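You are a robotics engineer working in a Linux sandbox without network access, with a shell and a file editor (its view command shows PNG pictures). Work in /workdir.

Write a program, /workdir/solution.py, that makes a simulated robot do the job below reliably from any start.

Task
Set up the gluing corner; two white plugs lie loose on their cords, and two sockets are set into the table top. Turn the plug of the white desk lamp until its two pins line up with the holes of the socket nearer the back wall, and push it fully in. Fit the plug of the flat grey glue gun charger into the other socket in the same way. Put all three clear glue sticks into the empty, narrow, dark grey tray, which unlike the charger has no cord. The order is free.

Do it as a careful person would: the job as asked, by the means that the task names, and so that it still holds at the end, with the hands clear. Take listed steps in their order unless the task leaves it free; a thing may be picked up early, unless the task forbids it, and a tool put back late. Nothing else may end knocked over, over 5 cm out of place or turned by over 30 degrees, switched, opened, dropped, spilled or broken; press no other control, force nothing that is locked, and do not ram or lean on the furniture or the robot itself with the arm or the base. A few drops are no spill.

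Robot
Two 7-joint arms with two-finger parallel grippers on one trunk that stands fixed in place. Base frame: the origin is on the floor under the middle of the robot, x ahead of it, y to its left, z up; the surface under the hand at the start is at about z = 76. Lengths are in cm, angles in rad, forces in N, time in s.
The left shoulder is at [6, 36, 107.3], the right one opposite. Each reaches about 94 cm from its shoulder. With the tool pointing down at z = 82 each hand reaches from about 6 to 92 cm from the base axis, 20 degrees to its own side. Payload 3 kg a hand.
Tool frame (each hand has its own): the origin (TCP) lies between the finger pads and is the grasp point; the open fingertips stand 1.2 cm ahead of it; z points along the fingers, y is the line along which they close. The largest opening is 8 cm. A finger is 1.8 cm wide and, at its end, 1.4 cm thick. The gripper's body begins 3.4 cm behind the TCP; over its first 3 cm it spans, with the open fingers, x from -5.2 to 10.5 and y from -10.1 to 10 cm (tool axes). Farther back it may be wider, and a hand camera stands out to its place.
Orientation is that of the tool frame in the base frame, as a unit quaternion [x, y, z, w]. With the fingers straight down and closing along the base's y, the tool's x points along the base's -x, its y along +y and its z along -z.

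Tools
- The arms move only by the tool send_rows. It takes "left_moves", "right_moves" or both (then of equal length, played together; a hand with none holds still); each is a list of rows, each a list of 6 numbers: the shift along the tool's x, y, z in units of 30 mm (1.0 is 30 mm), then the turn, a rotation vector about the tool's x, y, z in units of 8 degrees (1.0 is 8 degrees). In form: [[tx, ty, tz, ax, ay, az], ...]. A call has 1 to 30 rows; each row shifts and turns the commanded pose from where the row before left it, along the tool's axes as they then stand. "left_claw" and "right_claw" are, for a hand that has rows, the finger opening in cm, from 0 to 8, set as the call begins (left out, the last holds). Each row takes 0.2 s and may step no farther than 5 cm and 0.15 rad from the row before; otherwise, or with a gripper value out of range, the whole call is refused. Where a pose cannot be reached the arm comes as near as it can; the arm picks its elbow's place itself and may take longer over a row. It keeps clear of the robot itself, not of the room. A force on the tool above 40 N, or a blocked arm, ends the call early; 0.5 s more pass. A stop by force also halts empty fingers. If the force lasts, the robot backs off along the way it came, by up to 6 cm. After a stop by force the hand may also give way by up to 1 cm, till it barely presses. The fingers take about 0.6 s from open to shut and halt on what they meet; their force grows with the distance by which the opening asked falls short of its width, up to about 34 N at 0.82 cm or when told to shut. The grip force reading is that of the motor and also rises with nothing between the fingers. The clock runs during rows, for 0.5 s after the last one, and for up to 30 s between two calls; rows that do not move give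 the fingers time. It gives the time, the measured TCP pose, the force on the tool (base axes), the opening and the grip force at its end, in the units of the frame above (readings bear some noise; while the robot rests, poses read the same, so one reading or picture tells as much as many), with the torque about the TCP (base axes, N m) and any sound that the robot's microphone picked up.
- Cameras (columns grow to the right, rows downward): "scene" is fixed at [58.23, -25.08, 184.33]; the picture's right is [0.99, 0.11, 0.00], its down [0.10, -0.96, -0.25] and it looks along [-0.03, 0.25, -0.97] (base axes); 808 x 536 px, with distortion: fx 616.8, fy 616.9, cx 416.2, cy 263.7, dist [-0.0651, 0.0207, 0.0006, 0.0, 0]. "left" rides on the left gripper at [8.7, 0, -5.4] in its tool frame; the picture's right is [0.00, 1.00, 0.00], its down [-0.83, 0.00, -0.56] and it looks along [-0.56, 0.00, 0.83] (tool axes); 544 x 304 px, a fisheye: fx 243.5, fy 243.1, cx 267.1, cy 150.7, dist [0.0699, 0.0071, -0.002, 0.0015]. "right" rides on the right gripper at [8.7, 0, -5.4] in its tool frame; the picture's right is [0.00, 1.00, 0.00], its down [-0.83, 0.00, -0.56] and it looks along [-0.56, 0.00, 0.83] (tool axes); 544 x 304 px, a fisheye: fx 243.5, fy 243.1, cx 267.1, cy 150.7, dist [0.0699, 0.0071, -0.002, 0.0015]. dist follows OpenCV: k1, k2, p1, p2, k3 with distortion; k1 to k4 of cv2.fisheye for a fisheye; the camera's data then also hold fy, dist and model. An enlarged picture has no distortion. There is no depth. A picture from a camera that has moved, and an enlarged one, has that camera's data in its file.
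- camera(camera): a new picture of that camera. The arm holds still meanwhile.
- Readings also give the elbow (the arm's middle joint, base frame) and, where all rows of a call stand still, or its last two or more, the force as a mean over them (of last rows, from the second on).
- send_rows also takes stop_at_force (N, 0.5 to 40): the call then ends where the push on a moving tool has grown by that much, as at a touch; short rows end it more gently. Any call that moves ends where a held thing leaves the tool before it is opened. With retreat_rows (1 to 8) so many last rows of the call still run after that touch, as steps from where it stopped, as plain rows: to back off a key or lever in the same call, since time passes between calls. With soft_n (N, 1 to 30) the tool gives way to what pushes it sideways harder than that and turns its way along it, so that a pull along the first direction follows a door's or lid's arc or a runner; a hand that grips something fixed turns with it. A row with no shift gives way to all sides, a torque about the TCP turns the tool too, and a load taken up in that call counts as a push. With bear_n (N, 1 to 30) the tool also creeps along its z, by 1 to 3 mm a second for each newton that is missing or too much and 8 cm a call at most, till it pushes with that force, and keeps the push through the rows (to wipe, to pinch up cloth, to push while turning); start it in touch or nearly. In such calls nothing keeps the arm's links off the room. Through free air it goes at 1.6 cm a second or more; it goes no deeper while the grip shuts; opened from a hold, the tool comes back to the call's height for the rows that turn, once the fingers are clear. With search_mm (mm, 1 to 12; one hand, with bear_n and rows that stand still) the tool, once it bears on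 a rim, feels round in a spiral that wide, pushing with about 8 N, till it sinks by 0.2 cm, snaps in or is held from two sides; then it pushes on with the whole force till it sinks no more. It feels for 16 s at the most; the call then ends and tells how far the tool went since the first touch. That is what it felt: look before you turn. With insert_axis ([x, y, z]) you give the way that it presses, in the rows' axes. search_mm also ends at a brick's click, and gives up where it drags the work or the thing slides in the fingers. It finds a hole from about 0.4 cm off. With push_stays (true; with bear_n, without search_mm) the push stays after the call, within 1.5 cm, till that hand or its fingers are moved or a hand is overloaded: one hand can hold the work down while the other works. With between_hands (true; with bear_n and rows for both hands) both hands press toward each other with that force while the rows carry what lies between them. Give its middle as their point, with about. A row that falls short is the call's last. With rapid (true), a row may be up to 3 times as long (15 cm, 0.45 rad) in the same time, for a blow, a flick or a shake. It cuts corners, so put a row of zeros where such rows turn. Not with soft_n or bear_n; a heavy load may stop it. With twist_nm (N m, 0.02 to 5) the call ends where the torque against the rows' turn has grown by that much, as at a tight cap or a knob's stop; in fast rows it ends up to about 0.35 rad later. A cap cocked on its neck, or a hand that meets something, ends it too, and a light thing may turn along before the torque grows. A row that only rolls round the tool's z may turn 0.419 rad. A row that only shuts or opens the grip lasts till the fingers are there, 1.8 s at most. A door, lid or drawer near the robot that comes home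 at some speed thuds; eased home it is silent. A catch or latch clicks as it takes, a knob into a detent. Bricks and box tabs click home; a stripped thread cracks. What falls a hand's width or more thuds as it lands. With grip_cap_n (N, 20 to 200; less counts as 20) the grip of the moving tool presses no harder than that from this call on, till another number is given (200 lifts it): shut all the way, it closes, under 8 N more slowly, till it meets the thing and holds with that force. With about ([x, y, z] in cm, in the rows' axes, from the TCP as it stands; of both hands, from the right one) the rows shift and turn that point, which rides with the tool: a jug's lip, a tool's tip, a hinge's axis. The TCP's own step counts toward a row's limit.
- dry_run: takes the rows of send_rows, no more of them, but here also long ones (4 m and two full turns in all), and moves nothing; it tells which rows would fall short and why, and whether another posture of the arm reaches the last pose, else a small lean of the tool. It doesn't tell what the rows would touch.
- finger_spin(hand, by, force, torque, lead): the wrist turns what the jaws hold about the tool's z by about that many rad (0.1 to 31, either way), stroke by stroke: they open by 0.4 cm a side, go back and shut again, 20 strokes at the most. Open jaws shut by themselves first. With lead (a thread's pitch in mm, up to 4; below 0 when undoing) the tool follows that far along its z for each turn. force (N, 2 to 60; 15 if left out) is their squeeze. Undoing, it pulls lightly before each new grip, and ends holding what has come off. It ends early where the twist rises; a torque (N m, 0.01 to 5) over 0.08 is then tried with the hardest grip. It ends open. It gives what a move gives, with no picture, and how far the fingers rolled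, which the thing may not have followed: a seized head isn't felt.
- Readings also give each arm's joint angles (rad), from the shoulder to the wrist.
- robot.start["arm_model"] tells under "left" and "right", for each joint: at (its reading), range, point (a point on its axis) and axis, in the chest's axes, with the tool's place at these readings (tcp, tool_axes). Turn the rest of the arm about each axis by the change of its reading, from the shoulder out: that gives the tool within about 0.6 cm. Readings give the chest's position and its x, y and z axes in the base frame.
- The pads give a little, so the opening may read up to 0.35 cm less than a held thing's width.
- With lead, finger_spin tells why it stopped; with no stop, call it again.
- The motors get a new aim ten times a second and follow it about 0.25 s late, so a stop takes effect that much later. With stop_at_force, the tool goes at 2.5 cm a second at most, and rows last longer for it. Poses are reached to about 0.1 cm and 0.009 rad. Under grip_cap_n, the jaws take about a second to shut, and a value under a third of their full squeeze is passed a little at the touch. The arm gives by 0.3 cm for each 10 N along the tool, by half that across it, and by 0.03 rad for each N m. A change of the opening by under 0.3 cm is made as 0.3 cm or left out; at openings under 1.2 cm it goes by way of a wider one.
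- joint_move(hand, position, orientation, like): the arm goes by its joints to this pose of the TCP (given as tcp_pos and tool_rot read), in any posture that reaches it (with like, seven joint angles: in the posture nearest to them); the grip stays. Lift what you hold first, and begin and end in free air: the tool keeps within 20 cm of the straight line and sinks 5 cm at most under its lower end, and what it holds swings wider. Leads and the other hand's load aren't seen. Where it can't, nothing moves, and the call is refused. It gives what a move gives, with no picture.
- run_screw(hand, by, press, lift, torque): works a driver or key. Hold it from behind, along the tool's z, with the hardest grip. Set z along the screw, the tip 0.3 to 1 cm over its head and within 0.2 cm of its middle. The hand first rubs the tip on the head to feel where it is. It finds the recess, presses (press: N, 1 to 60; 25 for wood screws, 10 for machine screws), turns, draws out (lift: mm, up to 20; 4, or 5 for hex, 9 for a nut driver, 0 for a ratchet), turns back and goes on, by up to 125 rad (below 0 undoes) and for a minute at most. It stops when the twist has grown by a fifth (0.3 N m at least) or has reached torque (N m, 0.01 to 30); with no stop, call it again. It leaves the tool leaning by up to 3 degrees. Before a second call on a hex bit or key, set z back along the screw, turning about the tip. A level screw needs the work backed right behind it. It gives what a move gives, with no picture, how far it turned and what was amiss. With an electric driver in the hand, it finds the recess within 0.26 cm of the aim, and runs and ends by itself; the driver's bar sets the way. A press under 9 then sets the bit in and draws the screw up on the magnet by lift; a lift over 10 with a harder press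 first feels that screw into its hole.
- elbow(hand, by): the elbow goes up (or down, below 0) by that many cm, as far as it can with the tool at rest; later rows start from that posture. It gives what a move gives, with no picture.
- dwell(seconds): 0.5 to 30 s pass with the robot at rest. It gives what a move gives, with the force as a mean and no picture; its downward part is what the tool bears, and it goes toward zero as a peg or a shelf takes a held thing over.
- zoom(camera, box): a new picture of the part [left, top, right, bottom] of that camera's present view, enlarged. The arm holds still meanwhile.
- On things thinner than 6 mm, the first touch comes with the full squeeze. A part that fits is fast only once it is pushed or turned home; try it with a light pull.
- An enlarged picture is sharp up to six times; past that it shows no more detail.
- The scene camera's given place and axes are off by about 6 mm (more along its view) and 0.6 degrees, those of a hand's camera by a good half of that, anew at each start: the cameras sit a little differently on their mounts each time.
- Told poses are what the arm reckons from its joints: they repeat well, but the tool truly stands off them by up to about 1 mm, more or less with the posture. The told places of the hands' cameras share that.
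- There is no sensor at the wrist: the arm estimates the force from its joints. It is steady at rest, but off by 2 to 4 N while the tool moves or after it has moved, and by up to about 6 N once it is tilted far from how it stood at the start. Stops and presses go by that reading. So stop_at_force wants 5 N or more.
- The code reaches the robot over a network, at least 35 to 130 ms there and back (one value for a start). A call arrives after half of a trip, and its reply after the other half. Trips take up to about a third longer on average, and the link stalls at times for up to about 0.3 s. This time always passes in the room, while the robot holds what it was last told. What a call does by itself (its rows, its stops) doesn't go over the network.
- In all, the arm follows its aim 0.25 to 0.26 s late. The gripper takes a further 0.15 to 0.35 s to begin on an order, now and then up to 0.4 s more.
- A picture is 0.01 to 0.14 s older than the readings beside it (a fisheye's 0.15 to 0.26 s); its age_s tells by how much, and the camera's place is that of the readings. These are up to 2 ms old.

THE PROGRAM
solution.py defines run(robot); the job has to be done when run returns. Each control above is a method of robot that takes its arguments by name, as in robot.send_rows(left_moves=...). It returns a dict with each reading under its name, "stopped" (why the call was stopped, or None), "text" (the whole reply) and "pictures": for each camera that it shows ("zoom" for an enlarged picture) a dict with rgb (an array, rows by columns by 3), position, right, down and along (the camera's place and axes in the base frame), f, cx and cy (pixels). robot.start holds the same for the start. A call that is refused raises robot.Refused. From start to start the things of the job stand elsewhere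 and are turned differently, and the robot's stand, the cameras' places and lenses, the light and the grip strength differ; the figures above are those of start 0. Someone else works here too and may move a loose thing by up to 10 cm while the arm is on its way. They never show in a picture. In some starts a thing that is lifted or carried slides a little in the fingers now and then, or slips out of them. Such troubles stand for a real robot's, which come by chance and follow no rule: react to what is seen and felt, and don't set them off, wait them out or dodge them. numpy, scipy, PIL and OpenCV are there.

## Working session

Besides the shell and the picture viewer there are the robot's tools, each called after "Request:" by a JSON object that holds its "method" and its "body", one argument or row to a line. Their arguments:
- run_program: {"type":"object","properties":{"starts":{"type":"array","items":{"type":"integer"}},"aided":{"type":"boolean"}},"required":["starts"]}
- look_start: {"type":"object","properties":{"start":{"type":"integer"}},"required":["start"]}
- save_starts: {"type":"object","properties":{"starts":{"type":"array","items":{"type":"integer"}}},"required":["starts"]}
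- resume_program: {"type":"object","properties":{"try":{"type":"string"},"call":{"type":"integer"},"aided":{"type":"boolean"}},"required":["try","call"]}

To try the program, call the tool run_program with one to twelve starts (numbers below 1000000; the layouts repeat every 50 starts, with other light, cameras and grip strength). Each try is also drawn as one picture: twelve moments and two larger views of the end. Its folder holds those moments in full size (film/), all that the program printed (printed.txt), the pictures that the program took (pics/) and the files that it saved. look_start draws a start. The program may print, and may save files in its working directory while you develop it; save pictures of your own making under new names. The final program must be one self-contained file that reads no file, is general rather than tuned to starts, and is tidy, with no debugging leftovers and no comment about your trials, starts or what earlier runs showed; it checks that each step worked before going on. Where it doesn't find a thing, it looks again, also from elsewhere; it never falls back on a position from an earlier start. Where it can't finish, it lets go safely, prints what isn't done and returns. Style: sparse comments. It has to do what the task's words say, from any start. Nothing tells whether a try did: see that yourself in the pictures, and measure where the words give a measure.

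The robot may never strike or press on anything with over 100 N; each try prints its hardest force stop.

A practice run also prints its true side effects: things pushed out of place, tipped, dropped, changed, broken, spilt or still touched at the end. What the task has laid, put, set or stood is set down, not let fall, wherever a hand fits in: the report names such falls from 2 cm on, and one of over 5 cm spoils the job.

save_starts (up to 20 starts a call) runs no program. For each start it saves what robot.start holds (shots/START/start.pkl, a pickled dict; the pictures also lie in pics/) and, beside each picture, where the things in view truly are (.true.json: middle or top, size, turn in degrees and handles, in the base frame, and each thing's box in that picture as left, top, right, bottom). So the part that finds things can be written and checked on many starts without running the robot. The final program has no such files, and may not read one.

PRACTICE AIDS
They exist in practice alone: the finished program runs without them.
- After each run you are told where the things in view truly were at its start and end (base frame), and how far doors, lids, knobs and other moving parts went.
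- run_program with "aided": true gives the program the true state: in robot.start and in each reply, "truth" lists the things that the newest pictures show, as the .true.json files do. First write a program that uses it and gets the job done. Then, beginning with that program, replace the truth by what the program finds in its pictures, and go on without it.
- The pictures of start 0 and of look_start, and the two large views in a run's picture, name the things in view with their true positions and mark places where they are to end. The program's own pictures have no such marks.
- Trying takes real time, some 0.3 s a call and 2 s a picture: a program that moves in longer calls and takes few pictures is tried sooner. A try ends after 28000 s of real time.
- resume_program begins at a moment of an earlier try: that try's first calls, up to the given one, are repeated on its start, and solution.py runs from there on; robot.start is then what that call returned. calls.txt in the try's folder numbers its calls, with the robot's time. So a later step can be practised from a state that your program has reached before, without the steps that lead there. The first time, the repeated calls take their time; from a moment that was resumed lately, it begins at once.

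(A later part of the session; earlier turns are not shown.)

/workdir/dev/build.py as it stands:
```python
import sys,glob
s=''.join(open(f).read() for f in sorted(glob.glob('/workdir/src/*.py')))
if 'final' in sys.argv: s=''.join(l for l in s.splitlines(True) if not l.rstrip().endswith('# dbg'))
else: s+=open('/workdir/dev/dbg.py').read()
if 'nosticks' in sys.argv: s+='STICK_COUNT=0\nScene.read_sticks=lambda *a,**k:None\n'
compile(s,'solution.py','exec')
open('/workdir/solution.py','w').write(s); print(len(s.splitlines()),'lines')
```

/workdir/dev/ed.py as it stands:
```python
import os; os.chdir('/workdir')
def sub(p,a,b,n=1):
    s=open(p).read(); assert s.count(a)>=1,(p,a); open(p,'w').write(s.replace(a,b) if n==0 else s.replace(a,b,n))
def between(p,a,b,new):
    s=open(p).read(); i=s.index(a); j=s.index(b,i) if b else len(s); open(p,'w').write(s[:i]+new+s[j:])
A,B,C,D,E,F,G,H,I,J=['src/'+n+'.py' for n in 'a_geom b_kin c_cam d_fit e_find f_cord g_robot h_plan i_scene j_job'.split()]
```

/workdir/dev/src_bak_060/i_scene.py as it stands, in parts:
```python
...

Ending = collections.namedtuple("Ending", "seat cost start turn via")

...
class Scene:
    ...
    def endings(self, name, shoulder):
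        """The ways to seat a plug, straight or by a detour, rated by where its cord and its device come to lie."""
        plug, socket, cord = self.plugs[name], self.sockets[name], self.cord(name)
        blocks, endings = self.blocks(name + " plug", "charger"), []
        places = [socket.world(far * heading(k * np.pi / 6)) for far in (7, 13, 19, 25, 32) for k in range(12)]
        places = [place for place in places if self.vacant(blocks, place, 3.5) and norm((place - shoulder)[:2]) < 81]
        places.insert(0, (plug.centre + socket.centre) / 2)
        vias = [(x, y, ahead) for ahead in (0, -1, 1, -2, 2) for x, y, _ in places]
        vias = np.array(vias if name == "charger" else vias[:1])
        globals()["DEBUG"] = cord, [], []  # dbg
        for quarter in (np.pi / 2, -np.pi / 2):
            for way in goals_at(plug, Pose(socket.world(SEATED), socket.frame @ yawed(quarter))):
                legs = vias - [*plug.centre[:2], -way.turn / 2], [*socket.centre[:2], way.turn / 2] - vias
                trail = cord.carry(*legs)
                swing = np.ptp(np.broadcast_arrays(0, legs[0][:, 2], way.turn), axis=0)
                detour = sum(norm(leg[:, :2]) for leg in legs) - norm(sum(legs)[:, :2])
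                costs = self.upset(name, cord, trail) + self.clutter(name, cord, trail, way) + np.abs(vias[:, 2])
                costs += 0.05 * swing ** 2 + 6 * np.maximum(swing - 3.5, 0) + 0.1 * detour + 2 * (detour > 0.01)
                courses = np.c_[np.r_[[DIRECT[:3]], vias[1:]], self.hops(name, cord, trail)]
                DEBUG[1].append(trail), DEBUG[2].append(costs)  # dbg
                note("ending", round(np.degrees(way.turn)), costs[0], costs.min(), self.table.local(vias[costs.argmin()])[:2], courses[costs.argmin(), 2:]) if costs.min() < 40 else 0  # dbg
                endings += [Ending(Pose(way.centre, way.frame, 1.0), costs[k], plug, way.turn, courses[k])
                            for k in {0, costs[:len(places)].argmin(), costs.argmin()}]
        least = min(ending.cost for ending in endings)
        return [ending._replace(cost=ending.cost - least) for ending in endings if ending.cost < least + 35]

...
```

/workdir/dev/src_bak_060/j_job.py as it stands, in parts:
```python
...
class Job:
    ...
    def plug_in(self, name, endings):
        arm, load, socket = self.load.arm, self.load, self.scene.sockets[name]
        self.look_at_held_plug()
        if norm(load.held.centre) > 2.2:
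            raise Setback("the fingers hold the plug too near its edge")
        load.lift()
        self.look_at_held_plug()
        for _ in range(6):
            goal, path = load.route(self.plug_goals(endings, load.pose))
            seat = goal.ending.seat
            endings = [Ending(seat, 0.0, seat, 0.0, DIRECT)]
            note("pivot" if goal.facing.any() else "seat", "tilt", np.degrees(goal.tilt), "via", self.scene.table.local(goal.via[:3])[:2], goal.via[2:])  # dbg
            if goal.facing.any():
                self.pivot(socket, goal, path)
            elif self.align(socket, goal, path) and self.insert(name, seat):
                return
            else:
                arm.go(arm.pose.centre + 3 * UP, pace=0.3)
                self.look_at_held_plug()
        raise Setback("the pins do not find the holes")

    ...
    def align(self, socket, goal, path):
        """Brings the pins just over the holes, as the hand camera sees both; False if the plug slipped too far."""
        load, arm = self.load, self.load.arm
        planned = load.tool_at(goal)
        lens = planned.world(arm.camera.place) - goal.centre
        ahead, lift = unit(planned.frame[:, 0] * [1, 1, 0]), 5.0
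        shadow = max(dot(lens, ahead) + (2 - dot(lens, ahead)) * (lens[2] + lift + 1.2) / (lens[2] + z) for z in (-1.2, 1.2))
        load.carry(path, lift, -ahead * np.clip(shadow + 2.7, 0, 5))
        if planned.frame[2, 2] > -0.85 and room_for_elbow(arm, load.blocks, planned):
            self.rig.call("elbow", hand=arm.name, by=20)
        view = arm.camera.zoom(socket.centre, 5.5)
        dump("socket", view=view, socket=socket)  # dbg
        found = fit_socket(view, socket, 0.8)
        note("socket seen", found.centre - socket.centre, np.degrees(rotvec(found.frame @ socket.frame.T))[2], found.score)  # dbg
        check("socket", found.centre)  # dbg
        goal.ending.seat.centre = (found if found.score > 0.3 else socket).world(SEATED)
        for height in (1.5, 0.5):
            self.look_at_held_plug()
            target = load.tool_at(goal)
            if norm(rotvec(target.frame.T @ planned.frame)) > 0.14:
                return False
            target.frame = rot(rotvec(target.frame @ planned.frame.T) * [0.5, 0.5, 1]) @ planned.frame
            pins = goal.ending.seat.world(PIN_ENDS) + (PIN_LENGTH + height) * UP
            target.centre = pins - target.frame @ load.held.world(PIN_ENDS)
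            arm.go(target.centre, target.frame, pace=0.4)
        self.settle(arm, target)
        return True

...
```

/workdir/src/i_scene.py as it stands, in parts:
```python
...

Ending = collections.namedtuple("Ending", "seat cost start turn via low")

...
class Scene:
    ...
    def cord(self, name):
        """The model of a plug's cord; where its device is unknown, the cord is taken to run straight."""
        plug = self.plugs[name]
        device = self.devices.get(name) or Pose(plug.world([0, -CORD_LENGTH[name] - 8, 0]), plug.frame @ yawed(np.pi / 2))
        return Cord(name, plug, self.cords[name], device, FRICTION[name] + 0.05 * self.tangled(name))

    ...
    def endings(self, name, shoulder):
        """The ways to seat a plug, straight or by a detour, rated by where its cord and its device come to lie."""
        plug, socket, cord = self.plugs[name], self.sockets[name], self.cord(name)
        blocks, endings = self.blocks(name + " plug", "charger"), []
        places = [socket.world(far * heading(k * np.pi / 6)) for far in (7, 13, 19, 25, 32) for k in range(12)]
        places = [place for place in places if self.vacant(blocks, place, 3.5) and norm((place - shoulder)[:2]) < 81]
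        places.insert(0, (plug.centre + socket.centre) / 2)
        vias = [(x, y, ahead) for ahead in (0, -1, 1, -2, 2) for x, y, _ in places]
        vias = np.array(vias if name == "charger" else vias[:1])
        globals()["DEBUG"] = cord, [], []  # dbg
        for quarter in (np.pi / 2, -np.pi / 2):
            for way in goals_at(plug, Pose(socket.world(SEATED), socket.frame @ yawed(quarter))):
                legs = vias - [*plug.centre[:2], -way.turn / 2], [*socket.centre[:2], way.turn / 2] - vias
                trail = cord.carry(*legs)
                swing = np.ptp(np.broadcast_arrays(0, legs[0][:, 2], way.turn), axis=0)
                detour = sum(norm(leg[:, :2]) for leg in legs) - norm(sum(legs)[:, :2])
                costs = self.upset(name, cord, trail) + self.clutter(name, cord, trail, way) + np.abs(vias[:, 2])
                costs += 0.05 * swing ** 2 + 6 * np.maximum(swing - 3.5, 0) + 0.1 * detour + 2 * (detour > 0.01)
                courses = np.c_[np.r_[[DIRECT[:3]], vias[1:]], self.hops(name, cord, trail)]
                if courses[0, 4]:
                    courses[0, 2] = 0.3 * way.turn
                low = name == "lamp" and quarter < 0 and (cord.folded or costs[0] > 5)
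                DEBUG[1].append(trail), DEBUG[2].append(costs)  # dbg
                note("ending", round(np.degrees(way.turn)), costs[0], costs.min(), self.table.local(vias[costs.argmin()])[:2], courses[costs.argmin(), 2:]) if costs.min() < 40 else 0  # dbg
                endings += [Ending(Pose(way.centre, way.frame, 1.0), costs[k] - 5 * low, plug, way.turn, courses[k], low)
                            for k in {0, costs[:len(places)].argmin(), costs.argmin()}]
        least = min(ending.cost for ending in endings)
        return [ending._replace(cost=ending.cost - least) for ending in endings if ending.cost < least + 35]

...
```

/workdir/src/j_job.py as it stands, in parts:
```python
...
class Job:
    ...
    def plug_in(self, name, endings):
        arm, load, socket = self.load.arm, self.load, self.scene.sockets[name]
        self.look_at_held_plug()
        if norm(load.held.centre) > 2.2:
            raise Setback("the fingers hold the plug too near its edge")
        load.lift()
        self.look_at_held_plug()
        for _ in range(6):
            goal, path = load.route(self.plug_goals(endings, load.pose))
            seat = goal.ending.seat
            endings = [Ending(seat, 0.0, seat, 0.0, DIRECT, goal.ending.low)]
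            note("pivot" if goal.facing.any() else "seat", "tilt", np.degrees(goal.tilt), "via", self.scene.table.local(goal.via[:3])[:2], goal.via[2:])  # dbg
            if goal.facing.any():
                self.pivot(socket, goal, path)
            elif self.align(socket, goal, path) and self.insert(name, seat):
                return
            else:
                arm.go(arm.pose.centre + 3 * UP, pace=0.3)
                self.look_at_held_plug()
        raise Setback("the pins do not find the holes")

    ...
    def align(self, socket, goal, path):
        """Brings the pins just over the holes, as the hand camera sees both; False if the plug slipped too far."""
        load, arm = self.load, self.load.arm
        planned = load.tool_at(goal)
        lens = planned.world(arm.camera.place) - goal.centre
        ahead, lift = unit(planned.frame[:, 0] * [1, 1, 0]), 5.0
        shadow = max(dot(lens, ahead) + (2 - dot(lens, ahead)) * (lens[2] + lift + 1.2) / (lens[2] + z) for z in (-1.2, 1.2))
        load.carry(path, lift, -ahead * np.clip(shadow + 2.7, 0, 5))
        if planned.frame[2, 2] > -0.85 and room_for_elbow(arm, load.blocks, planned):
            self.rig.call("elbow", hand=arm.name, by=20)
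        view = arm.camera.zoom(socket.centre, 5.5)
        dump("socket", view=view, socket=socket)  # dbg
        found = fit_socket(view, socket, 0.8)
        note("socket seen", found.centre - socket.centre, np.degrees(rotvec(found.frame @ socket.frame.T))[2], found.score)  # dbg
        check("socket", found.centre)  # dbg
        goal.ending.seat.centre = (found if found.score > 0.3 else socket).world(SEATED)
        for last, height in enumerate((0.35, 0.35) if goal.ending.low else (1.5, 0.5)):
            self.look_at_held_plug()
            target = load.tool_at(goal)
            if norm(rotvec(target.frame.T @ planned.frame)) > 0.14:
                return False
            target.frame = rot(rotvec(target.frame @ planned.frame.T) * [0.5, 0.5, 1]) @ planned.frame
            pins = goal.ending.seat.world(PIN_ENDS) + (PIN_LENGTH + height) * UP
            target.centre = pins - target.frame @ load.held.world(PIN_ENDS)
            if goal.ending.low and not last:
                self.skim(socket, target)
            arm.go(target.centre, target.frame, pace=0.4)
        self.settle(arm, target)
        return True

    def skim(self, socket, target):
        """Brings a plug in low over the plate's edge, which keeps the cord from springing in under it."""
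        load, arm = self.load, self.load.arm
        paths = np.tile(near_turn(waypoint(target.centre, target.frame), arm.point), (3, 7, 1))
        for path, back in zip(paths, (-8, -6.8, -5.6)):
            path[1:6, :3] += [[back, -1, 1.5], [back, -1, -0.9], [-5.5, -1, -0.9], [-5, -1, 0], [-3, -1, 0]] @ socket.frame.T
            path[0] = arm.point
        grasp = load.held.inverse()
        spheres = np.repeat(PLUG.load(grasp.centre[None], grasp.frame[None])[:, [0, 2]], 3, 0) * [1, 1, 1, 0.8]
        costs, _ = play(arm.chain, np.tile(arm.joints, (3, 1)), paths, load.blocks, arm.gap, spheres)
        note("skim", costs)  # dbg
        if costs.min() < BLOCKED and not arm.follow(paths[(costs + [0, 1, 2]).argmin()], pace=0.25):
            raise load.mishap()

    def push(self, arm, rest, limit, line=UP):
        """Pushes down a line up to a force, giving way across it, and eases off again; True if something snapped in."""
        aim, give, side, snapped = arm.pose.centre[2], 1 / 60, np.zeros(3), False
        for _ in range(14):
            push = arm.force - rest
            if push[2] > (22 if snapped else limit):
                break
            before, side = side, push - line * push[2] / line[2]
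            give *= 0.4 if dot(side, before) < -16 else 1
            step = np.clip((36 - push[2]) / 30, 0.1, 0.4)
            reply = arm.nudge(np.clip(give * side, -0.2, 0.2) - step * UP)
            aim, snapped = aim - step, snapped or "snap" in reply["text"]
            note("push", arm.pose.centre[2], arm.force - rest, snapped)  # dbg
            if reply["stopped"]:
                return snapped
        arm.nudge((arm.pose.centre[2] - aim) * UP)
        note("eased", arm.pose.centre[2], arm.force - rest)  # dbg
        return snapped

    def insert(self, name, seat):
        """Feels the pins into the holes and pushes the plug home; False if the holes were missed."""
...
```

```bash
cd /workdir && cat src/f_cord.py src/g_robot.py
```

```text
# ---------------------------------------------------------------- cords

CORD_LENGTH = {"lamp": 21.5, "charger": 19.5}
CORD_STEP, CORD_Z = 0.5, TABLE_Z + 1
CORD_TURNS = 32
OUTLET = {"lamp": np.array([0.5, 8.0, 0.6]), "charger": np.array([5.9, 0, -0.4])}
FRICTION = {"plug": 0.01, "lamp": 0.6, "charger": 0.03}
FOLD, OPEN_FOLD = np.array([[[0, -5, 0], [0, -1, 0]], [[0.6, -4.2, 0], [1.8, -3, 0]]])


def cord_maps(top):
    """For each direction, how much each place looks like a white cord running that way."""
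    reach = int(0.9 / top.step)
    y, x = np.mgrid[-reach:reach + 1, -reach:reach + 1] * top.step
    maps = []
    for angle in np.arange(CORD_TURNS // 2) * 2 * np.pi / CORD_TURNS:
        along, across = x * np.cos(angle) + y * np.sin(angle), y * np.cos(angle) - x * np.sin(angle)
        bands = [np.exp(-0.5 * ((across - at) / width) ** 2 - 0.5 * (along / 0.25) ** 2)
                 for at, width in ((0, 0.12), (-0.42, 0.08), (0.42, 0.08))]
        middle, left, right = (cv2.filter2D(top.grey, -1, band / band.sum()) for band in bands)
        maps.append(np.minimum(middle - left, middle - right))
    white = np.clip((0.13 + np.median(top.blue) - top.blurred(0.15, top.blue)) / 0.06, 0, 1)
    maps = np.maximum(maps, 0)
    return white * np.tanh(maps / 0.08) * (maps / (maps.max(0) + 0.005)) ** 2


def trace_cord(top, maps, covered, starts, ways, length):
    """The likeliest paths of a cord from one of these points on, step by step; covered places count as neutral."""
    px, turn = top.pixels(np.atleast_2d(starts)), bearing(np.atleast_2d(ways)) - top.angle
    gain, steps = np.zeros(len(px)), []
    bends = np.array([-0.9, -0.6, -0.4, -0.2, 0, 0.2, 0.4, 0.6, 0.9, np.pi])
    cost = np.minimum(1.2 * bends ** 2 + 0.2 * np.abs(bends), 3.0)
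    size = np.array(top.grey.shape[::-1])
    for _ in range(int(length / CORD_STEP)):
        parent = np.repeat(np.arange(len(px)), len(bends))
        turn = (turn[:, None] + bends).ravel()
        px = px[parent] + heading(turn)[:, :2] * CORD_STEP / top.step
        column, row = np.clip(np.rint(px).astype(int), 0, size - 1).T
        k = np.rint(turn / (2 * np.pi) * CORD_TURNS).astype(int) % CORD_TURNS
        look = maps[k % len(maps), row, column]
        look = np.where(covered[row, column], np.maximum(look, 0.35), look)
        gain = (gain[:, None] - cost).ravel() + 2 * (np.minimum(look, 0.6) - 0.6)
        order = np.argsort(-gain)
        cell = (np.rint(px[order] * top.step / 0.25) @ [1, 1000] * CORD_TURNS + k[order]).astype(int)
        keep = order[np.sort(np.unique(cell, return_index=True)[1])[:6000]]
        px, turn, gain = px[keep], turn[keep], gain[keep]
        steps.append((top.world(px), turn + top.angle, gain, parent[keep]))
    return steps


def cord_to(steps, end, least, most):
    """The traced path of about this length that best ends at a point, if that is known, with its score."""
    options = []
    for n, (points, _, gain, _) in enumerate(steps):
        length = (n + 1) * CORD_STEP
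        value = gain - 0.6 * max(least - length, 0) - 3 * max(length - most, 0)
        if end is not None:
            value -= 4 * np.maximum(norm((points - end)[:, :2]) - 0.8, 0)
        options.append((value.max(), n, value.argmax()))
    score, n, k = max(options)
    path = []
    for points, _, _, parent in steps[n::-1]:
        path.append(points[k])
        k = parent[k]
    return score, np.array(path[::-1])


class Cord:
    """A plug, its cord and its device as a level chain whose joints spring back to their present bends.

    A state is the plug's place and the bearings of the links. Length that is not seen lies folded under the plug."""

    LINKS, HELD = 11, 30.0

    def __init__(self, name, plug, path, device, friction):
        points = np.concatenate([[plug.world(SLEEVE_END)], path[:-1], [device.world(OUTLET[name])]])[:, :2]
        flat = Pose(plug.centre, yawed(plug.yaw))
        if len(path) and len(path) * CORD_STEP < CORD_LENGTH[name] - 5:
            points = np.insert(points, 1, flat.world(FOLD)[:, :2], 0)
        spans = norm(points - plug.centre[:2])
        free = points[np.flatnonzero(spans < 2.6).max(initial=0):]
        self.wound = np.unwrap(np.r_[0, bearing(free - plug.centre[:2]) - bearing(-plug.frame[:, 1])])[-1]
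        self.folded = spans.min() < 2
        if self.folded and name == "lamp":
            self.wound = wrap(self.wound)
            points = np.concatenate([points[:1], flat.world(OPEN_FOLD * [np.sign(self.wound), 1, 1])[:, :2], free[1:]])
        along = np.r_[0, np.cumsum(norm(np.diff(points, axis=0)))]
        points = np.stack([np.interp(np.linspace(0, along[-1], self.LINKS + 1), along, x) for x in points.T], 1)
        links = np.diff(np.concatenate([[plug.centre[:2]], points, [device.centre[:2]]]), axis=0)
        self.lengths, self.rest = norm(links), np.r_[plug.centre[:2], np.unwrap(bearing(links))][None]
        self.friction = friction
        ends = self.ends(self.rest)
        for growth in [max((CORD_LENGTH[name] - 1.5) / along[-1], 1) ** 0.125] * 8:
            self.lengths[1:-1] *= growth
            self.rest = self.settle(self.rest, ends, [self.HELD] * 2)

    def joints(self, states):
        first = np.insert(states[..., None, :2], 2, TABLE_Z + 0.5, -1)
        return np.cumsum(np.concatenate([first, self.lengths[:, None] * heading(states[..., 2:])], -2), -2)

    def ends(self, states):
        return np.concatenate([self.joints(states)[:, [0, -1], :2], states[:, [2, -1], None]], 2)

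    def winding(self, trail):
        """How far the cord runs round its plug in the end, counted from the sleeve."""
        joints = self.joints(trail)
        angles = np.unwrap(bearing(joints[:, :, -2] - joints[:, :, 0]), axis=0) - trail[:, :, 2]
        return self.wound + angles[-1] - angles[0]

    def strain(self, states):
        return norm(np.diff((states - self.rest)[:, 2:])) ** 2

    def settle(self, states, ends, frictions):
        """Lets the chain spring back as far as friction at its ends allows."""
        size, scale = states.shape[1], np.array([[1, 1, 1.5], [1, 1, 3.5]])
        bend = np.diff(np.eye(size)[2:], axis=0)
        spring, damping = bend.T @ bend, np.diag(0.3 * (np.arange(size) > 1))
        J = np.zeros((len(states), 2, 3, size))
        J[:, :, [0, 1], [0, 1]] = J[:, 0, 2, 2] = J[:, 1, 2, -1] = 1
        for _ in range(6):
            error = (ends - self.ends(states)) * scale
            weight = np.sqrt(np.minimum(frictions / (norm(error) + 0.05), 10))[..., None]
            J[:, 1, :2, 2:] = inv(self.lengths[:, None] * heading(states[:, 2:] + np.pi / 2)[..., :2])
            A = (J * (scale * weight)[..., None]).reshape(-1, 6, size)
            pull = turned(inv(A), (error * weight).reshape(-1, 6)) - (states - self.rest) @ spring
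            states = states + np.linalg.solve(inv(A) @ A + spring + damping, pull[..., None])[..., 0]
        return states

    def carry(self, *legs):
        """The states that the chain goes through while the plug is shifted and turned, leg by leg."""
        trail = [np.repeat(self.rest, len(legs[0]), 0)]
        plug = self.ends(trail[0])[:, 0]
        for move in np.repeat(legs, 20, 0) / 20:
            plug = plug + move
            ends = np.stack([plug, self.ends(trail[-1])[:, 1]], 1)
            trail.append(self.settle(trail[-1], ends, [self.HELD, self.friction]))
        return np.array(trail)

    def relax(self, states, *frictions):
        for _ in range(10):
            states = self.settle(states, self.ends(states), frictions)
        return states


# ---------------------------------------------------------------- the robot

class Setback(Exception):
    """A step did not work out; the scene has to be looked at again."""

    weight = 1.0


class Slip(Setback):
    weight = 0.3


def waypoint(centre, frame):
    """A tool pose as six numbers: place, lean and azimuth."""
    swing, azimuth = swing_twist(frame)
    return np.concatenate([centre, swing[..., :2], azimuth[..., None]], -1)


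def waypoint_frame(point):
    return from_swing_twist(point[..., 3:] * [1, 1, 0], point[..., 5])


def near_turn(point, other):
    """The same waypoint, its azimuth counted within half a turn of another's."""
    return np.r_[point[:5], other[5] + wrap(point[5] - other[5])]


def step_count(a, b, shift, turn):
    return int(np.ceil(max(norm((b - a)[..., :3]).max() / shift, norm((b - a)[..., 3:]).max() / turn)))


class Rig:
    """Passes calls on to the robot and keeps its latest readings."""

    def __init__(self, robot):
        self.robot, self.state = robot, dict(robot.start)
        self.arms = [Arm(self, "right"), Arm(self, "left")]
        self.overhead = Camera(self, "scene")

    def call(self, name, **arguments):
        try:
            reply = getattr(self.robot, name)(**arguments)
        except self.robot.Refused as refusal:
            raise Setback(f"{name} was refused: {refusal}")
        if "clock" in reply:
            self.state = {key: value for key, value in self.state.items() if "mean" not in key}
            self.state.update(reply)
        note_call(name, arguments, reply)  # dbg
        return reply


class Camera:
    """Takes pictures and corrects them for the way the camera really sits."""

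    def __init__(self, rig, name):
        self.rig, self.name = rig, name
        self.shift, self.turn = np.zeros(3), np.zeros(3)
        self.wide = View(rig.state["pictures"][name])

    def present(self):
        return self.wide.corrected(self.shift, self.turn)

    def picture(self):
        self.wide = View(self.rig.call("camera", camera=self.name)["pictures"][self.name])
        return self.present()

    def enlarge(self, low, high):
        size = self.wide.size
        extent = np.minimum(high - low, size)
        low = np.clip(low, 0, size - extent)
        box = [int(value) for value in (*low, *(low + extent))]
        reply = self.rig.call("zoom", camera=self.name, box=box)
        return View(reply["pictures"]["zoom"]).corrected(self.shift, self.turn)

    def zoom(self, point, radius):
        view = self.present()
        middle = view.project(point)
        if not view.shows(point, -20):
            raise Setback(f"the {self.name} camera does not see the place")
        half = max(radius / norm(point - view.position) * view.focal[0] * 1.1, 45)
        half = half * np.array([1.5 if self.name == "scene" else 1, 1])
        return self.enlarge(middle - half, middle + half)

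    def tiles(self, points, detail):
        """A plain picture, and enlarged ones that cover these points with pixels of about that size."""
        view = self.picture()
        px = view.project(points[view.shows(points, 0)])
        if not len(px):
            return [view]
        side = min(1, detail / view.pixel(points.mean(0))) * view.size
        low, high = px.min(0) - 4, px.max(0) + 4
        counts = np.ceil((high - low) / side).astype(int)
        side = (high - low) / counts
        corners = [low + side * at for at in np.ndindex(*counts)]
        return [view] + [self.enlarge(corner - 5, corner + side + 5) for corner in corners
                         if ((px > corner) & (px < corner + side)).all(1).any()]


class HandCamera(Camera):
    def __init__(self, arm):
        super().__init__(arm.rig, arm.name)
        self.arm, self.calibrated = arm, False
        self.place, self.axes = arm.pose.local(self.wide.position), self.wide.axes @ arm.pose.frame

    def present(self):
        tool = self.arm.pose
        self.wide.position, self.wide.axes = tool.world(self.place), self.axes @ tool.frame.T
        return super().present()

    def calibrate(self):
        """Finds the camera's mounting error from the edges of the finger pads."""
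        if self.calibrated:
            return
        tool, gap = self.arm.pose, self.arm.gap
        view = self.zoom(tool.centre, gap / 2 + 1.8)
        edge_map = EdgeMap(view, tool.centre, gap / 2 + 2.3)
        ends = np.concatenate([(PAD_EDGES + [0, gap / 2, 0]) * [1, side, 1] for side in (-1, 1)])
        share = np.linspace(0.1, 0.9, 6)[:, None, None]
        points = tool.world(ends[:, 0] + share * (ends[:, 1] - ends[:, 0])).reshape(-1, 3)
        tangents = np.tile(unit(ends[:, 1] - ends[:, 0]) @ tool.frame.T, (6, 1))

        def score(x, slack):
            shift, turn = x[:, None, :3] @ view.axes, rot(x[:, 3:] @ view.axes)
            seen_at = (points - view.position - shift) @ turn + view.position
            doubt = norm(x[:, :3] / 0.35) ** 2 + norm(x[:, 3:] / 0.005) ** 2
            return edge_map.support(seen_at, tangents, slack).mean(1) - 0.002 * doubt

        x = np.zeros((5, 6))
        for slack, spread in ((0.2, 0.3), (0.08, 0.1), (0, 0.04)):
            x, values = climb(lambda x: score(x, slack), x, [spread] * 3 + [0.003] * 3, 9, 100)
        note("calibrate", self.name, x[0, :3], np.degrees(x[0, 3:]), values[0])  # dbg
        if values[0] > 0.4:
            self.shift, self.turn, self.calibrated = x[0, :3], x[0, 3:], True


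class Arm:
    def __init__(self, rig, name):
        self.rig, self.name = rig, name
        self.side = 1 if name == "left" else -1
        self.chain = Chain(rig.state["arm_model"][name], np.array(rig.state["chest position"]))
        self.camera = HandCamera(self)
        self.first = {"position": self.reading("tcp_pos").tolist(), "orientation": self.reading("tool_rot").tolist(),
                      "like": self.joints.tolist()}

    def reading(self, key):
        return np.array(self.rig.state[f"{self.name}_{key}"], float)

    @property
    def pose(self):
        return Pose(self.reading("tcp_pos"), Rotation.from_quat(self.reading("tool_rot")).as_matrix())

    @property
    def point(self):
        return waypoint(self.pose.centre, self.pose.frame)

    @property
    def joints(self):
        return self.reading("joint angles")

    @property
    def gap(self):
        return float(self.reading("finger_gap"))

    @property
    def force(self):
        return self.reading("mean force" if f"{self.name}_mean force" in self.rig.state else "ft_force")

    def send(self, rows, claw=None, **options):
        options[f"{self.name}_moves"] = np.asarray(rows, float).tolist()
        if claw is not None:
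            options[f"{self.name}_claw"] = float(claw)
        return self.rig.call("send_rows", **options)

    def grip(self, claw):
        self.send(np.zeros((1, 6)), claw)

    def follow(self, path, claw=None, pace=1.0, **options):
        """Moves through waypoints, the first of which is the present pose; True if it got to the end."""
        points = [path[0]]
        for a, b in zip(path[:-1], path[1:]):
            if norm(b - a) > 1e-4:
                points += list(np.linspace(a, b, step_count(a, b, 4 * pace, 0.13 * pace) + 1)[1:])
        points = np.array(points + points[-1:] * (len(points) == 1))
        while len(points) > 1:
            frames = waypoint_frame(points[:31])
            rows = np.concatenate([turned(inv(frames[:-1]), np.diff(points[:31, :3], axis=0)) / 3,
                                   np.degrees(rotvec(inv(frames[:-1]) @ frames[1:])) / 8], 1)
            reply = self.send(rows, claw, **options)
            if reply["stopped"]:
                return False
            short = re.search(r"out of reach.*?row (\d+)", reply["text"])
            points = points[max(int(short[1]), 1) if short else len(rows):].copy()
            if short:
                points[0] = near_turn(self.point, points[0])
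                if step_count(points[0], points[min(1, len(points) - 1)], 4.9, 0.145) > 1:
                    return False
        return True

    def go(self, centre, frame=None, claw=None, pace=1.0, **options):
        """A short, straight move."""
        goal = waypoint(np.asarray(centre, float), self.pose.frame if frame is None else frame)
        return self.follow([self.point, near_turn(goal, self.point)], claw, pace, **options)

    def withdraw(self):
        self.go(self.pose.centre + 3 * UP, pace=0.5)
        self.go(self.pose.centre + (HOVER - 3) * UP, claw=8.0, pace=0.3)

    def nudge(self, shift, **options):
        """Shifts the commanded pose, which under load is not the measured one, and rests there."""
        count = int(norm(shift) / 0.3) + 1
        row = np.r_[shift @ self.pose.frame / 3 / count, 0, 0, 0]
        return self.send([row] * count + [np.zeros(6)] * 2, **options)
```

```bash
cd /workdir && cp -r src dev/src_bak_070 && python3 - <<'E'
import sys; sys.path.insert(0,'dev')
from ed import *
sub(I,'"seat cost start turn via low"','"seat cost start turn via"')
sub(I,'''                low = name == "lamp" and quarter < 0 and (cord.folded or costs[0] > 5)
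''','')
sub(I,'costs[k] - 5 * low, plug, way.turn, courses[k], low)','costs[k], plug, way.turn, courses[k])')
sub(J,'DIRECT, goal.ending.low)]','DIRECT)]')
sub(J,'for last, height in enumerate((0.35, 0.35) if goal.ending.low else (1.5, 0.5)):','for height in (1.5, 0.5):')
sub(J,'''            if goal.ending.low and not last:
                self.skim(socket, target)
''','')
s=open(J).read()
a=s.index('    def skim('); b=s.index('    def push(')
open(J,'w').write(s[:a]+s[b:])
E
diff -r src dev/src_bak_060 | grep -c '^[<>]'; grep -n "low" src/j_job.py | grep -v "follow\|glow" | head; python3 dev/build.py nosticks; cat src/h_plan.py
```

```text
41
54:        """Follows a planned path, but ends above its goal, and shifted if there is room for that."""
604:        low, high = sorted([felt, seen.centre[2] - seat.centre[2]])
605:        return seen.score > 0.25 and (low < 0.25 if snapped else low < 0.12 and high < 0.4)
2736 lines
# ---------------------------------------------------------------- planning

BLOCKED = 50.0
HOVER = 7.0
TRANSIT_Z = TABLE_Z + 17
DIRECT = np.array([np.nan, np.nan, 0, 0, 0])


class Block:
    """An upright box, its upright edges rounded, that the arms keep clear of."""

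    def __init__(self, pose, low, high, rounding=0.0):
        self.pose = Pose(pose.world(np.add(low, high) / 2), pose.frame)
        self.half, self.rounding = np.subtract(high, low) / 2, rounding

    def distance(self, points):
        x, y, z = np.moveaxis(np.abs(self.pose.local(points)) - self.half, -1, 0)
        x, y = x + self.rounding, y + self.rounding
        flat = np.hypot(np.maximum(x, 0), np.maximum(y, 0)) + np.minimum(np.maximum(x, y), 0) - self.rounding
        return np.hypot(np.maximum(flat, 0), np.maximum(z, 0)) + np.minimum(np.maximum(flat, z), 0)


def clearance(blocks, centres, radii):
    """The least gap between each set of spheres and the table or a block."""
    gaps = centres[..., 2] - TABLE_Z
    for block in blocks:
        gaps = np.minimum(gaps, block.distance(centres))
    return gaps - radii


def hand_cost(blocks, centres, frames, gap, load=None):
    """Grows as the hand comes near something, and is huge where it would touch."""
    balls, radii, body = hand_spheres(gap)
    if load is not None:
        balls = np.concatenate([np.broadcast_to(balls, (len(load), *balls.shape)), load[..., :3]], 1)
        radii = np.concatenate([radii, load[0, :, 3]])
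    gaps = clearance(blocks, balls @ inv(frames) + centres[:, None], radii)
    return crowding(gaps[:, :body].min(1), 1.5) + crowding(gaps[:, body:].min(1), 0.4)


def crowding(gap, wanted):
    return 2 * np.maximum(1 - gap / wanted, 0) ** 2 + (gap < 0) * (BLOCKED - 20 * gap)


def play(chain, joints, paths, blocks, gap, load=None):
    """Runs paths through the arm model; returns their costs and the postures they end in."""
    effort, risk, miss = np.zeros((3, len(paths)))
    for leg, (a, b) in enumerate(zip(paths.swapaxes(0, 1)[:-1], paths.swapaxes(0, 1)[1:])):
        for point in np.linspace(a, b, step_count(a, b, 4.0, 0.22) + 1)[1:]:
            frames, before = waypoint_frame(point), joints
            joints, error = chain.track(joints, point[:, :3], frames)
            effort += np.abs(joints - before) @ [1, 1, 1, 1, 0.6, 0.6, 0.4]
            miss = np.maximum(miss, error)
            if leg:
                cost = hand_cost(blocks, point[:, :3], frames, gap, load if leg < paths.shape[1] - 2 else None)
                risk = np.maximum(risk, cost + crowding(clearance(blocks, *chain.links(joints)).min(1), 2.5))
    limit = np.minimum(joints - chain.low, chain.high - joints).min(1)
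    return 0.1 * effort + risk + 6 * np.maximum(0.25 - limit, 0) + (miss > 0.4) * (BLOCKED + miss), joints


def both_ways(turn):
    turn = wrap(turn)
    return turn, turn - 2 * np.pi * np.where(turn < 0, -1, 1)


def wrist_change(chain, starts, ends):
    """Roughly how far the last joint turns between two waypoints."""
    swing = bearing(ends[..., :3] - chain.shoulder) - bearing(starts[..., :3] - chain.shoulder)
    return wrap(swing) - (ends[..., 5] - starts[..., 5])


def routes(chain, joints, starts, goals, heights, blocks, gap, load=None, vias=DIRECT):
    """The best way from each start to its goal: up, across and down. Returns costs, postures, paths.

    An empty hand may turn either way round; a loaded one turns as its goal says. A via holds a place to pass,
    how far the turn there is ahead of half the whole turn, and extra heights at the start and there."""
    options, extra = [], []
    turns = goals[:, 5] - starts[:, 5]
    turns = both_ways(turns) if load is None else [turns]
    for turn, (rank, height), inward in itertools.product(turns, enumerate(heights), (0, 1)):
        end = goals.copy()
        end[:, 5] = starts[:, 5] + turn
        up, over = starts.copy(), end.copy()
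        up[:, 2] = np.maximum(starts[:, 2], height + vias[..., 3])
        over[:, 2] = np.maximum(end[:, 2], height)
        via = (up + over) / 2
        if inward:
            out = via[:, :2] - chain.shoulder[:2]
            via[:, :2] = chain.shoulder[:2] + unit(out) * np.clip(norm(out) - 6, 45, 62 if load is None else 90)[:, None]
            via[:, 5] = over[:, 5] if load is None else via[:, 5]
        via[:, :2] = np.where(np.isnan(vias[..., :2]), via[:, :2], vias[..., :2])
        via[:, 2] = np.maximum(via[:, 2], height + vias[..., 4])
        via[:, 5] += vias[..., 2]
        options.append(np.stack([starts, up, via, over, end], 1))
        extra.append(np.full(len(starts), 0.3 * rank + 0.3 * inward))
    paths, costs = np.concatenate(options), np.concatenate(extra)
    owner = np.tile(np.arange(len(starts)), len(options))
    ends = joints[owner]
    likely = chain.overturn(ends[:, 6] + wrist_change(chain, paths[:, 0], paths[:, -1])) < 1.0
    costs[~likely] = np.inf
    if likely.any():
        played, ends[likely] = play(chain, ends[likely], paths[likely], blocks, gap,
                                    None if load is None else load[owner[likely]])
        costs[likely] += played
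    best = costs.reshape(len(options), -1).argmin(0) * len(starts) + np.arange(len(starts))
    return costs[best], ends[best], paths[best]


class Goal(Pose):
    """A place for a thing and the turn that leads there.

    A plug's goal belongs to an ending and, if the plug is pivoted there, has the way the tool's x must face."""

    def __init__(self, pose, cost, turn, ending=None, facing=(0, 0, 0), via=DIRECT):
        super().__init__(pose.centre, pose.frame)
        self.cost, self.turn, self.ending, self.facing = cost, turn, ending, np.array(facing, float)
        self.via = ending.via if ending else via


def goals_at(thing, pose, cost=0.0):
    turns = both_ways(pose.yaw - thing.yaw)
    return [Goal(pose, cost + 0.1 * turn ** 2, turn) for turn in turns]


def gathered(things, *names):
    return [np.array([getattr(thing, name) for thing in things], float) for name in names]


class Handling:
    """How a kind of thing is held: grasps in its own frame, finger openings, covering spheres, carrying heights."""

    def __init__(self, grasps, opening, release, spheres, lifts):
        self.grasps, self.opening, self.release = grasps, opening, release
        self.spheres, self.lifts = np.array(spheres, float), lifts

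    def load(self, centres, frames):
        """The covering spheres in the tool frames of these grasps."""
        balls = (self.spheres[:, :3] - centres[:, None]) @ frames
        return np.concatenate([balls, np.broadcast_to(self.spheres[:, 3:], (*balls.shape[:2], 1))], -1)


def tip_depth(pitch):
    """How far the fingertips reach below the TCP when the tool leans."""
    return 1.2 * np.cos(pitch) + 0.9 * abs(np.sin(pitch))


def pinches(axes, pitches, offsets, offset_cost, height):
    """Grasps along level axes of a thing, the TCP's height given by lean and offset; their score is a cost."""
    return [Pose(heading(axis) * offset + UP * height(pitch, offset), tool_frame(axis + flip, pitch),
                 1.5 * pitch ** 2 + offset_cost * abs(offset) ** 3)
            for axis in np.radians(axes) for flip in (0, np.pi) for pitch in np.radians(pitches) for offset in offsets]


FAR_LEANS = (0, 20, 32, 42, 52)
PLUG_SPHERES = [(0, 0, 0, 2.3), (0, 0, -2.2, 0.9), (0, -2.8, 0.15, 0.5)]
END_PINCHES = [Pose(0.15 * UP - 1.8 * grasp.frame[:, 2], grasp.frame, 12.0)
               for grasp in pinches([0], np.r_[-85:-20:10, 25:90:10], [0], 0.0, lambda *_: 0.0)]
PLUG = Handling(pinches([90], (-30, -20, -10, 0, 10, 18, 25, 32, 39, 45, 51), (-1.5, -1.1, -0.6, 0, 0.6, 1.1, 1.5),
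                        1.5, lambda pitch, offset: 0.7 - 0.25 * abs(offset)) + END_PINCHES,
                5.8, 4.8, PLUG_SPHERES, (82.5, 85.5))
PLUG_CORNERS = Handling(pinches([32, 45, 57, 90, 123, 135, 148], FAR_LEANS, (-1.0, 0, 1.0), 1.0, lambda *_: 0.4)
                        + [grasp for grasp in pinches([-15, 0, 15, 75, 90, 105], FAR_LEANS[2:], (-2.6, -2.1, 2.1, 2.6),
                                                      0.3, lambda *_: 0.5) if dot(grasp.centre, grasp.frame[:, 2]) < 0]
                        + [Pose(-back * grasp.frame[:, 2], grasp.frame, 1 + back ** 2) for back in (0.6, 1.4, 2.1)
                           for grasp in pinches([72, 90, 108], (62, 72, 82, 92, 102), [0], 0.0, lambda *_: 0.0)],
                        6.6, 6.6, PLUG_SPHERES, (80.5, 83.5))
PLUG_FALLEN = Handling([Pose(np.zeros(3), rot([0, side * roll, 0])).carrying(grasp) for side in (-1, 1)
                        for roll, offsets in ((0.4, [0]), (0.6, [0]), (0.75, [0]), (0.9, [0]), (1.57, [-1.3, 1.3]))
                        for grasp in pinches([75, 90, 105], (-20, *FAR_LEANS), offsets, 1.0, lambda *_: 0.5)]
                       + [Pose(grasp.centre, grasp.frame) for grasp in END_PINCHES],
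                       5.8, 5.2, PLUG_SPHERES[:1], (81.5, 84.5))
CORD = Handling(pinches([-30, 0, 30], FAR_LEANS, [0], 0.0, lambda *_: 0.0), 3.6, 3.0, [(0, 0, 0, 0.3)], (78.5, 80.0))
STICK = Handling(pinches([0], (-15, 0, 15, 30, 42), (-3.5, -2, 0, 2, 3.5), 0.06,
                         lambda pitch, offset: tip_depth(pitch) - 0.22),
                 2.6, 1.2, [(x, 0, 0, 0.4) for x in (-4.7, -2.3, 2.3, 4.7)], (81.3, 85.0, 92.0))
STICK_NARROW, STICK_ASKEW = (Handling(STICK.grasps, opening, STICK.release, STICK.spheres, STICK.lifts)
                             for opening in (1.5, 5.0))
LEANS, MOST_LEAN = np.radians(np.arange(-24, 49, 3.0)), np.radians(53)


def stretch_cost(spare):
    cost = 2 * np.maximum(1 - spare / 4, 0) ** 2 + 6 * np.maximum(1 - spare / 0.9, 0) ** 2
    return np.where(spare > -0.2, cost, np.inf)


def standing_cost(arm, blocks, centres, frames, gap):
    costs = stretch_cost(arm.chain.spare_reach(centres, frames))
    costs[frames[:, 2, 2] > -np.cos(MOST_LEAN)] = np.inf
    near = costs < BLOCKED
    if near.any():
        costs[near] += hand_cost(blocks, centres[near], frames[near], gap)
    return costs


def lean_costs(arm, blocks, points, facing):
    """The tool's frames for all leans, facing one way, and the cost of each at each of some close points."""
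    frames = tool_frame(np.full(len(LEANS), bearing(facing)), LEANS)
    room = hand_cost(blocks, np.tile(points.mean(0), (len(LEANS), 1)), frames, PLUG.release)
    return frames, 1.5 * LEANS ** 2 + room + stretch_cost(arm.chain.spare_reach(points[:, None], frames))


def placings(arm, blocks, handling, grasps, starts, goals):
    """For each grasp, held at its start, and each goal: the cost of being there and the tool's waypoint."""
    centres, frames, costs, turns, facings = gathered(goals, "centre", "frame", "cost", "turn", "facing")
    grasp_centres, grasp_frames = gathered(grasps, "centre", "frame")
    centres, frames = centres + turned(frames, grasp_centres[:, None]), frames @ grasp_frames[:, None]
    places = waypoint(centres, frames)
    places[..., 5] = starts[:, 5:] + turns + wrap(places[..., 5] - starts[:, 5:] - turns)
    wrist = arm.joints[6] + wrist_change(arm.chain, arm.point, starts)
    middle = (arm.chain.low[6] + arm.chain.high[6]) / 2
    wrist = (middle + wrap(wrist - middle))[:, None] + wrist_change(arm.chain, starts[:, None], places)
    facing = dot(frames[..., 0], facings) >= 0.5 * norm(facings)
    costs = np.where(facing & (arm.chain.overturn(wrist) < 0.7), costs, np.inf)
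    for k, goal in enumerate(goals):
        if goal.facing.any():
            costs[:, k] += lean_costs(arm, blocks, goal.ending.seat.world(grasp_centres), goal.facing)[1].min(1)
    open_ = costs < BLOCKED
    costs[open_] += standing_cost(arm, blocks, centres[open_] + 0.4 * UP, frames[open_], handling.release)
    return costs, places


def pairings(arm, blocks, handling, thing, goals, skew=0.0, container=()):
    """The grasps that can be taken, with their waypoints, and their costs and waypoints at each goal."""
    centres, frames, costs = gathered(handling.grasps, "centre", "frame", "score")
    centres, frames = thing.world(centres), yawed(skew) @ thing.frame @ frames
    costs += standing_cost(arm, [*blocks, *container], centres, frames, handling.opening)
    costs += 0.2 * max(-arm.side * thing.centre[1] - 0.2 * thing.centre[0], 0)
    open_ = np.flatnonzero(costs < BLOCKED)
    if not len(open_):
        return [], np.zeros((0, 6)), np.zeros((0, len(goals))), None
    grasps, picks = [handling.grasps[k] for k in open_], waypoint(centres[open_], frames[open_])
    there, places = placings(arm, blocks, handling, grasps, picks, goals)
    return grasps, picks, costs[open_, None] + there, places


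Plan = collections.namedtuple("Plan", "cost arm handling grasp skew goal")


def plan_move(arms, blocks, handling, thing, goals, skews=(0.0,), limit=BLOCKED, container=()):
    """The best plan for moving a thing, or None.

    Fingers that close at a skew turn the thing square. The container's blocks count only at the grasp."""
    best = Plan(limit, None, None, None, None, None)
    for skew, arm in itertools.product(skews, arms):
        grasps, picks, costs, places = pairings(arm, blocks, handling, thing, goals, skew, container)
        costs = costs + 20 * skew ** 2 + (skew != 0)
        order = np.argsort(costs, axis=None)
        for first in range(0, min(240, len(order)), 40):
            g, k = np.unravel_index(order[first:first + 40], costs.shape)
            hopeful = costs[g, k] + 0.5 < best.cost
            if not hopeful.any():
                break
            g, k = g[hopeful], k[hopeful]
            used, which = np.unique(g, return_inverse=True)
            coming, joints, _ = plan_travel(arm, blocks, picks[used], handling.opening)
            total = costs[g, k] + coming[which]
            open_ = total < best.cost
            if not open_.any():
                continue
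            g, k = g[open_], k[open_]
            load = handling.load(*gathered([grasps[i] for i in g], "centre", "frame"))
            total = total[open_] + routes(arm.chain, joints[which[open_]], picks[g], places[g, k], handling.lifts,
                                          blocks, handling.release, load, gathered(goals, "via")[0][k])[0]
            i = total.argmin()
            if total[i] < best.cost:
                best = Plan(total[i], arm, handling, grasps[g[i]], skew, goals[k[i]])
    return best if best.arm else None


def plan_carry(arm, blocks, handling, grasp, goals):
    """The best goal for a thing that is held, and the path of the tool there."""
    (costs,), (ends,) = placings(arm, blocks, handling, [grasp], arm.point[None], goals)
    k = np.argsort(costs)[:32]
    k = k[costs[k] < BLOCKED]
    if not len(k):
        return None, None
    load = np.repeat(handling.load(grasp.centre[None], grasp.frame[None]), len(k), 0)
    ways, _, paths = routes(arm.chain, np.tile(arm.joints, (len(k), 1)), np.tile(arm.point, (len(k), 1)),
                            ends[k], handling.lifts, blocks, handling.release, load, gathered(goals, "via")[0][k])
    best = (costs[k] + ways).argmin()
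    if costs[k[best]] + ways[best] > 20: dump("carry", joints=arm.joints, name=arm.name, tool=arm.pose, path=paths[best], load=load[0], blocks=[(b.pose, b.half, b.rounding) for b in blocks])  # dbg
    note("carry cost", costs[k[best]], ways[best], "turn", np.degrees(paths[best, -1, 5] - paths[best, 0, 5]))  # dbg
    return (goals[k[best]], paths[best]) if costs[k[best]] + ways[best] < BLOCKED else (None, None)


def room_for_elbow(arm, blocks, target):
    """Whether the arm gets to a nearby pose about as freely with its elbow raised."""
    path = [arm.point, arm.point, near_turn(waypoint(target.centre, target.frame), arm.point)]
    postures = np.array([arm.joints, arm.chain.elbow_raised(arm.joints)])
    (kept, raised), _ = play(arm.chain, postures, np.array([path, path]), blocks, arm.gap)
    note("elbow", postures, kept, raised)  # dbg
    return raised < kept + 0.7


def plan_press(arm, blocks, top):
    """The tool's pose with its shut fingertips on a plug's top, and the place of their lowest edge in its frame."""
    azimuths, leans, insets = (part.ravel() for part in np.meshgrid(
        np.arange(24) * np.pi / 12, np.radians(np.arange(-18, 49, 6)), (0, 0.5, 1.0, 1.4)))
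    frames, tips = tool_frame(azimuths, leans), np.stack([-0.8 * np.sign(leans), 0 * leans, 0 * leans + 1.2], -1)
    centres = top + insets[:, None] * unit((arm.chain.shoulder - top) * [1, 1, 0]) - turned(frames, tips)
    costs = leans ** 2 + 4 * insets + standing_cost(arm, blocks, centres - 0.5 * UP, frames, 0.0)
    k = np.argsort(costs)[:60]
    costs = costs[k] + plan_travel(arm, blocks, waypoint(centres[k], frames[k]), 0.0)[0]
    best = k[costs.argmin()]
    return (Pose(centres[best], frames[best]), tips[best]) if costs.min() < BLOCKED else (None, None)


def plan_travel(arm, blocks, targets, gap):
    """Costs, end postures and paths of the empty hand going to each of these waypoints."""
    near = norm((targets[:, :3] - arm.pose.centre)[:, :2]).min() < 6
    heights = (TABLE_Z + 9, TRANSIT_Z) if near else (TRANSIT_Z, TRANSIT_Z + 9)
    return routes(arm.chain, np.tile(arm.joints, (len(targets), 1)), np.tile(arm.point, (len(targets), 1)),
                  targets, heights, blocks, gap)
```

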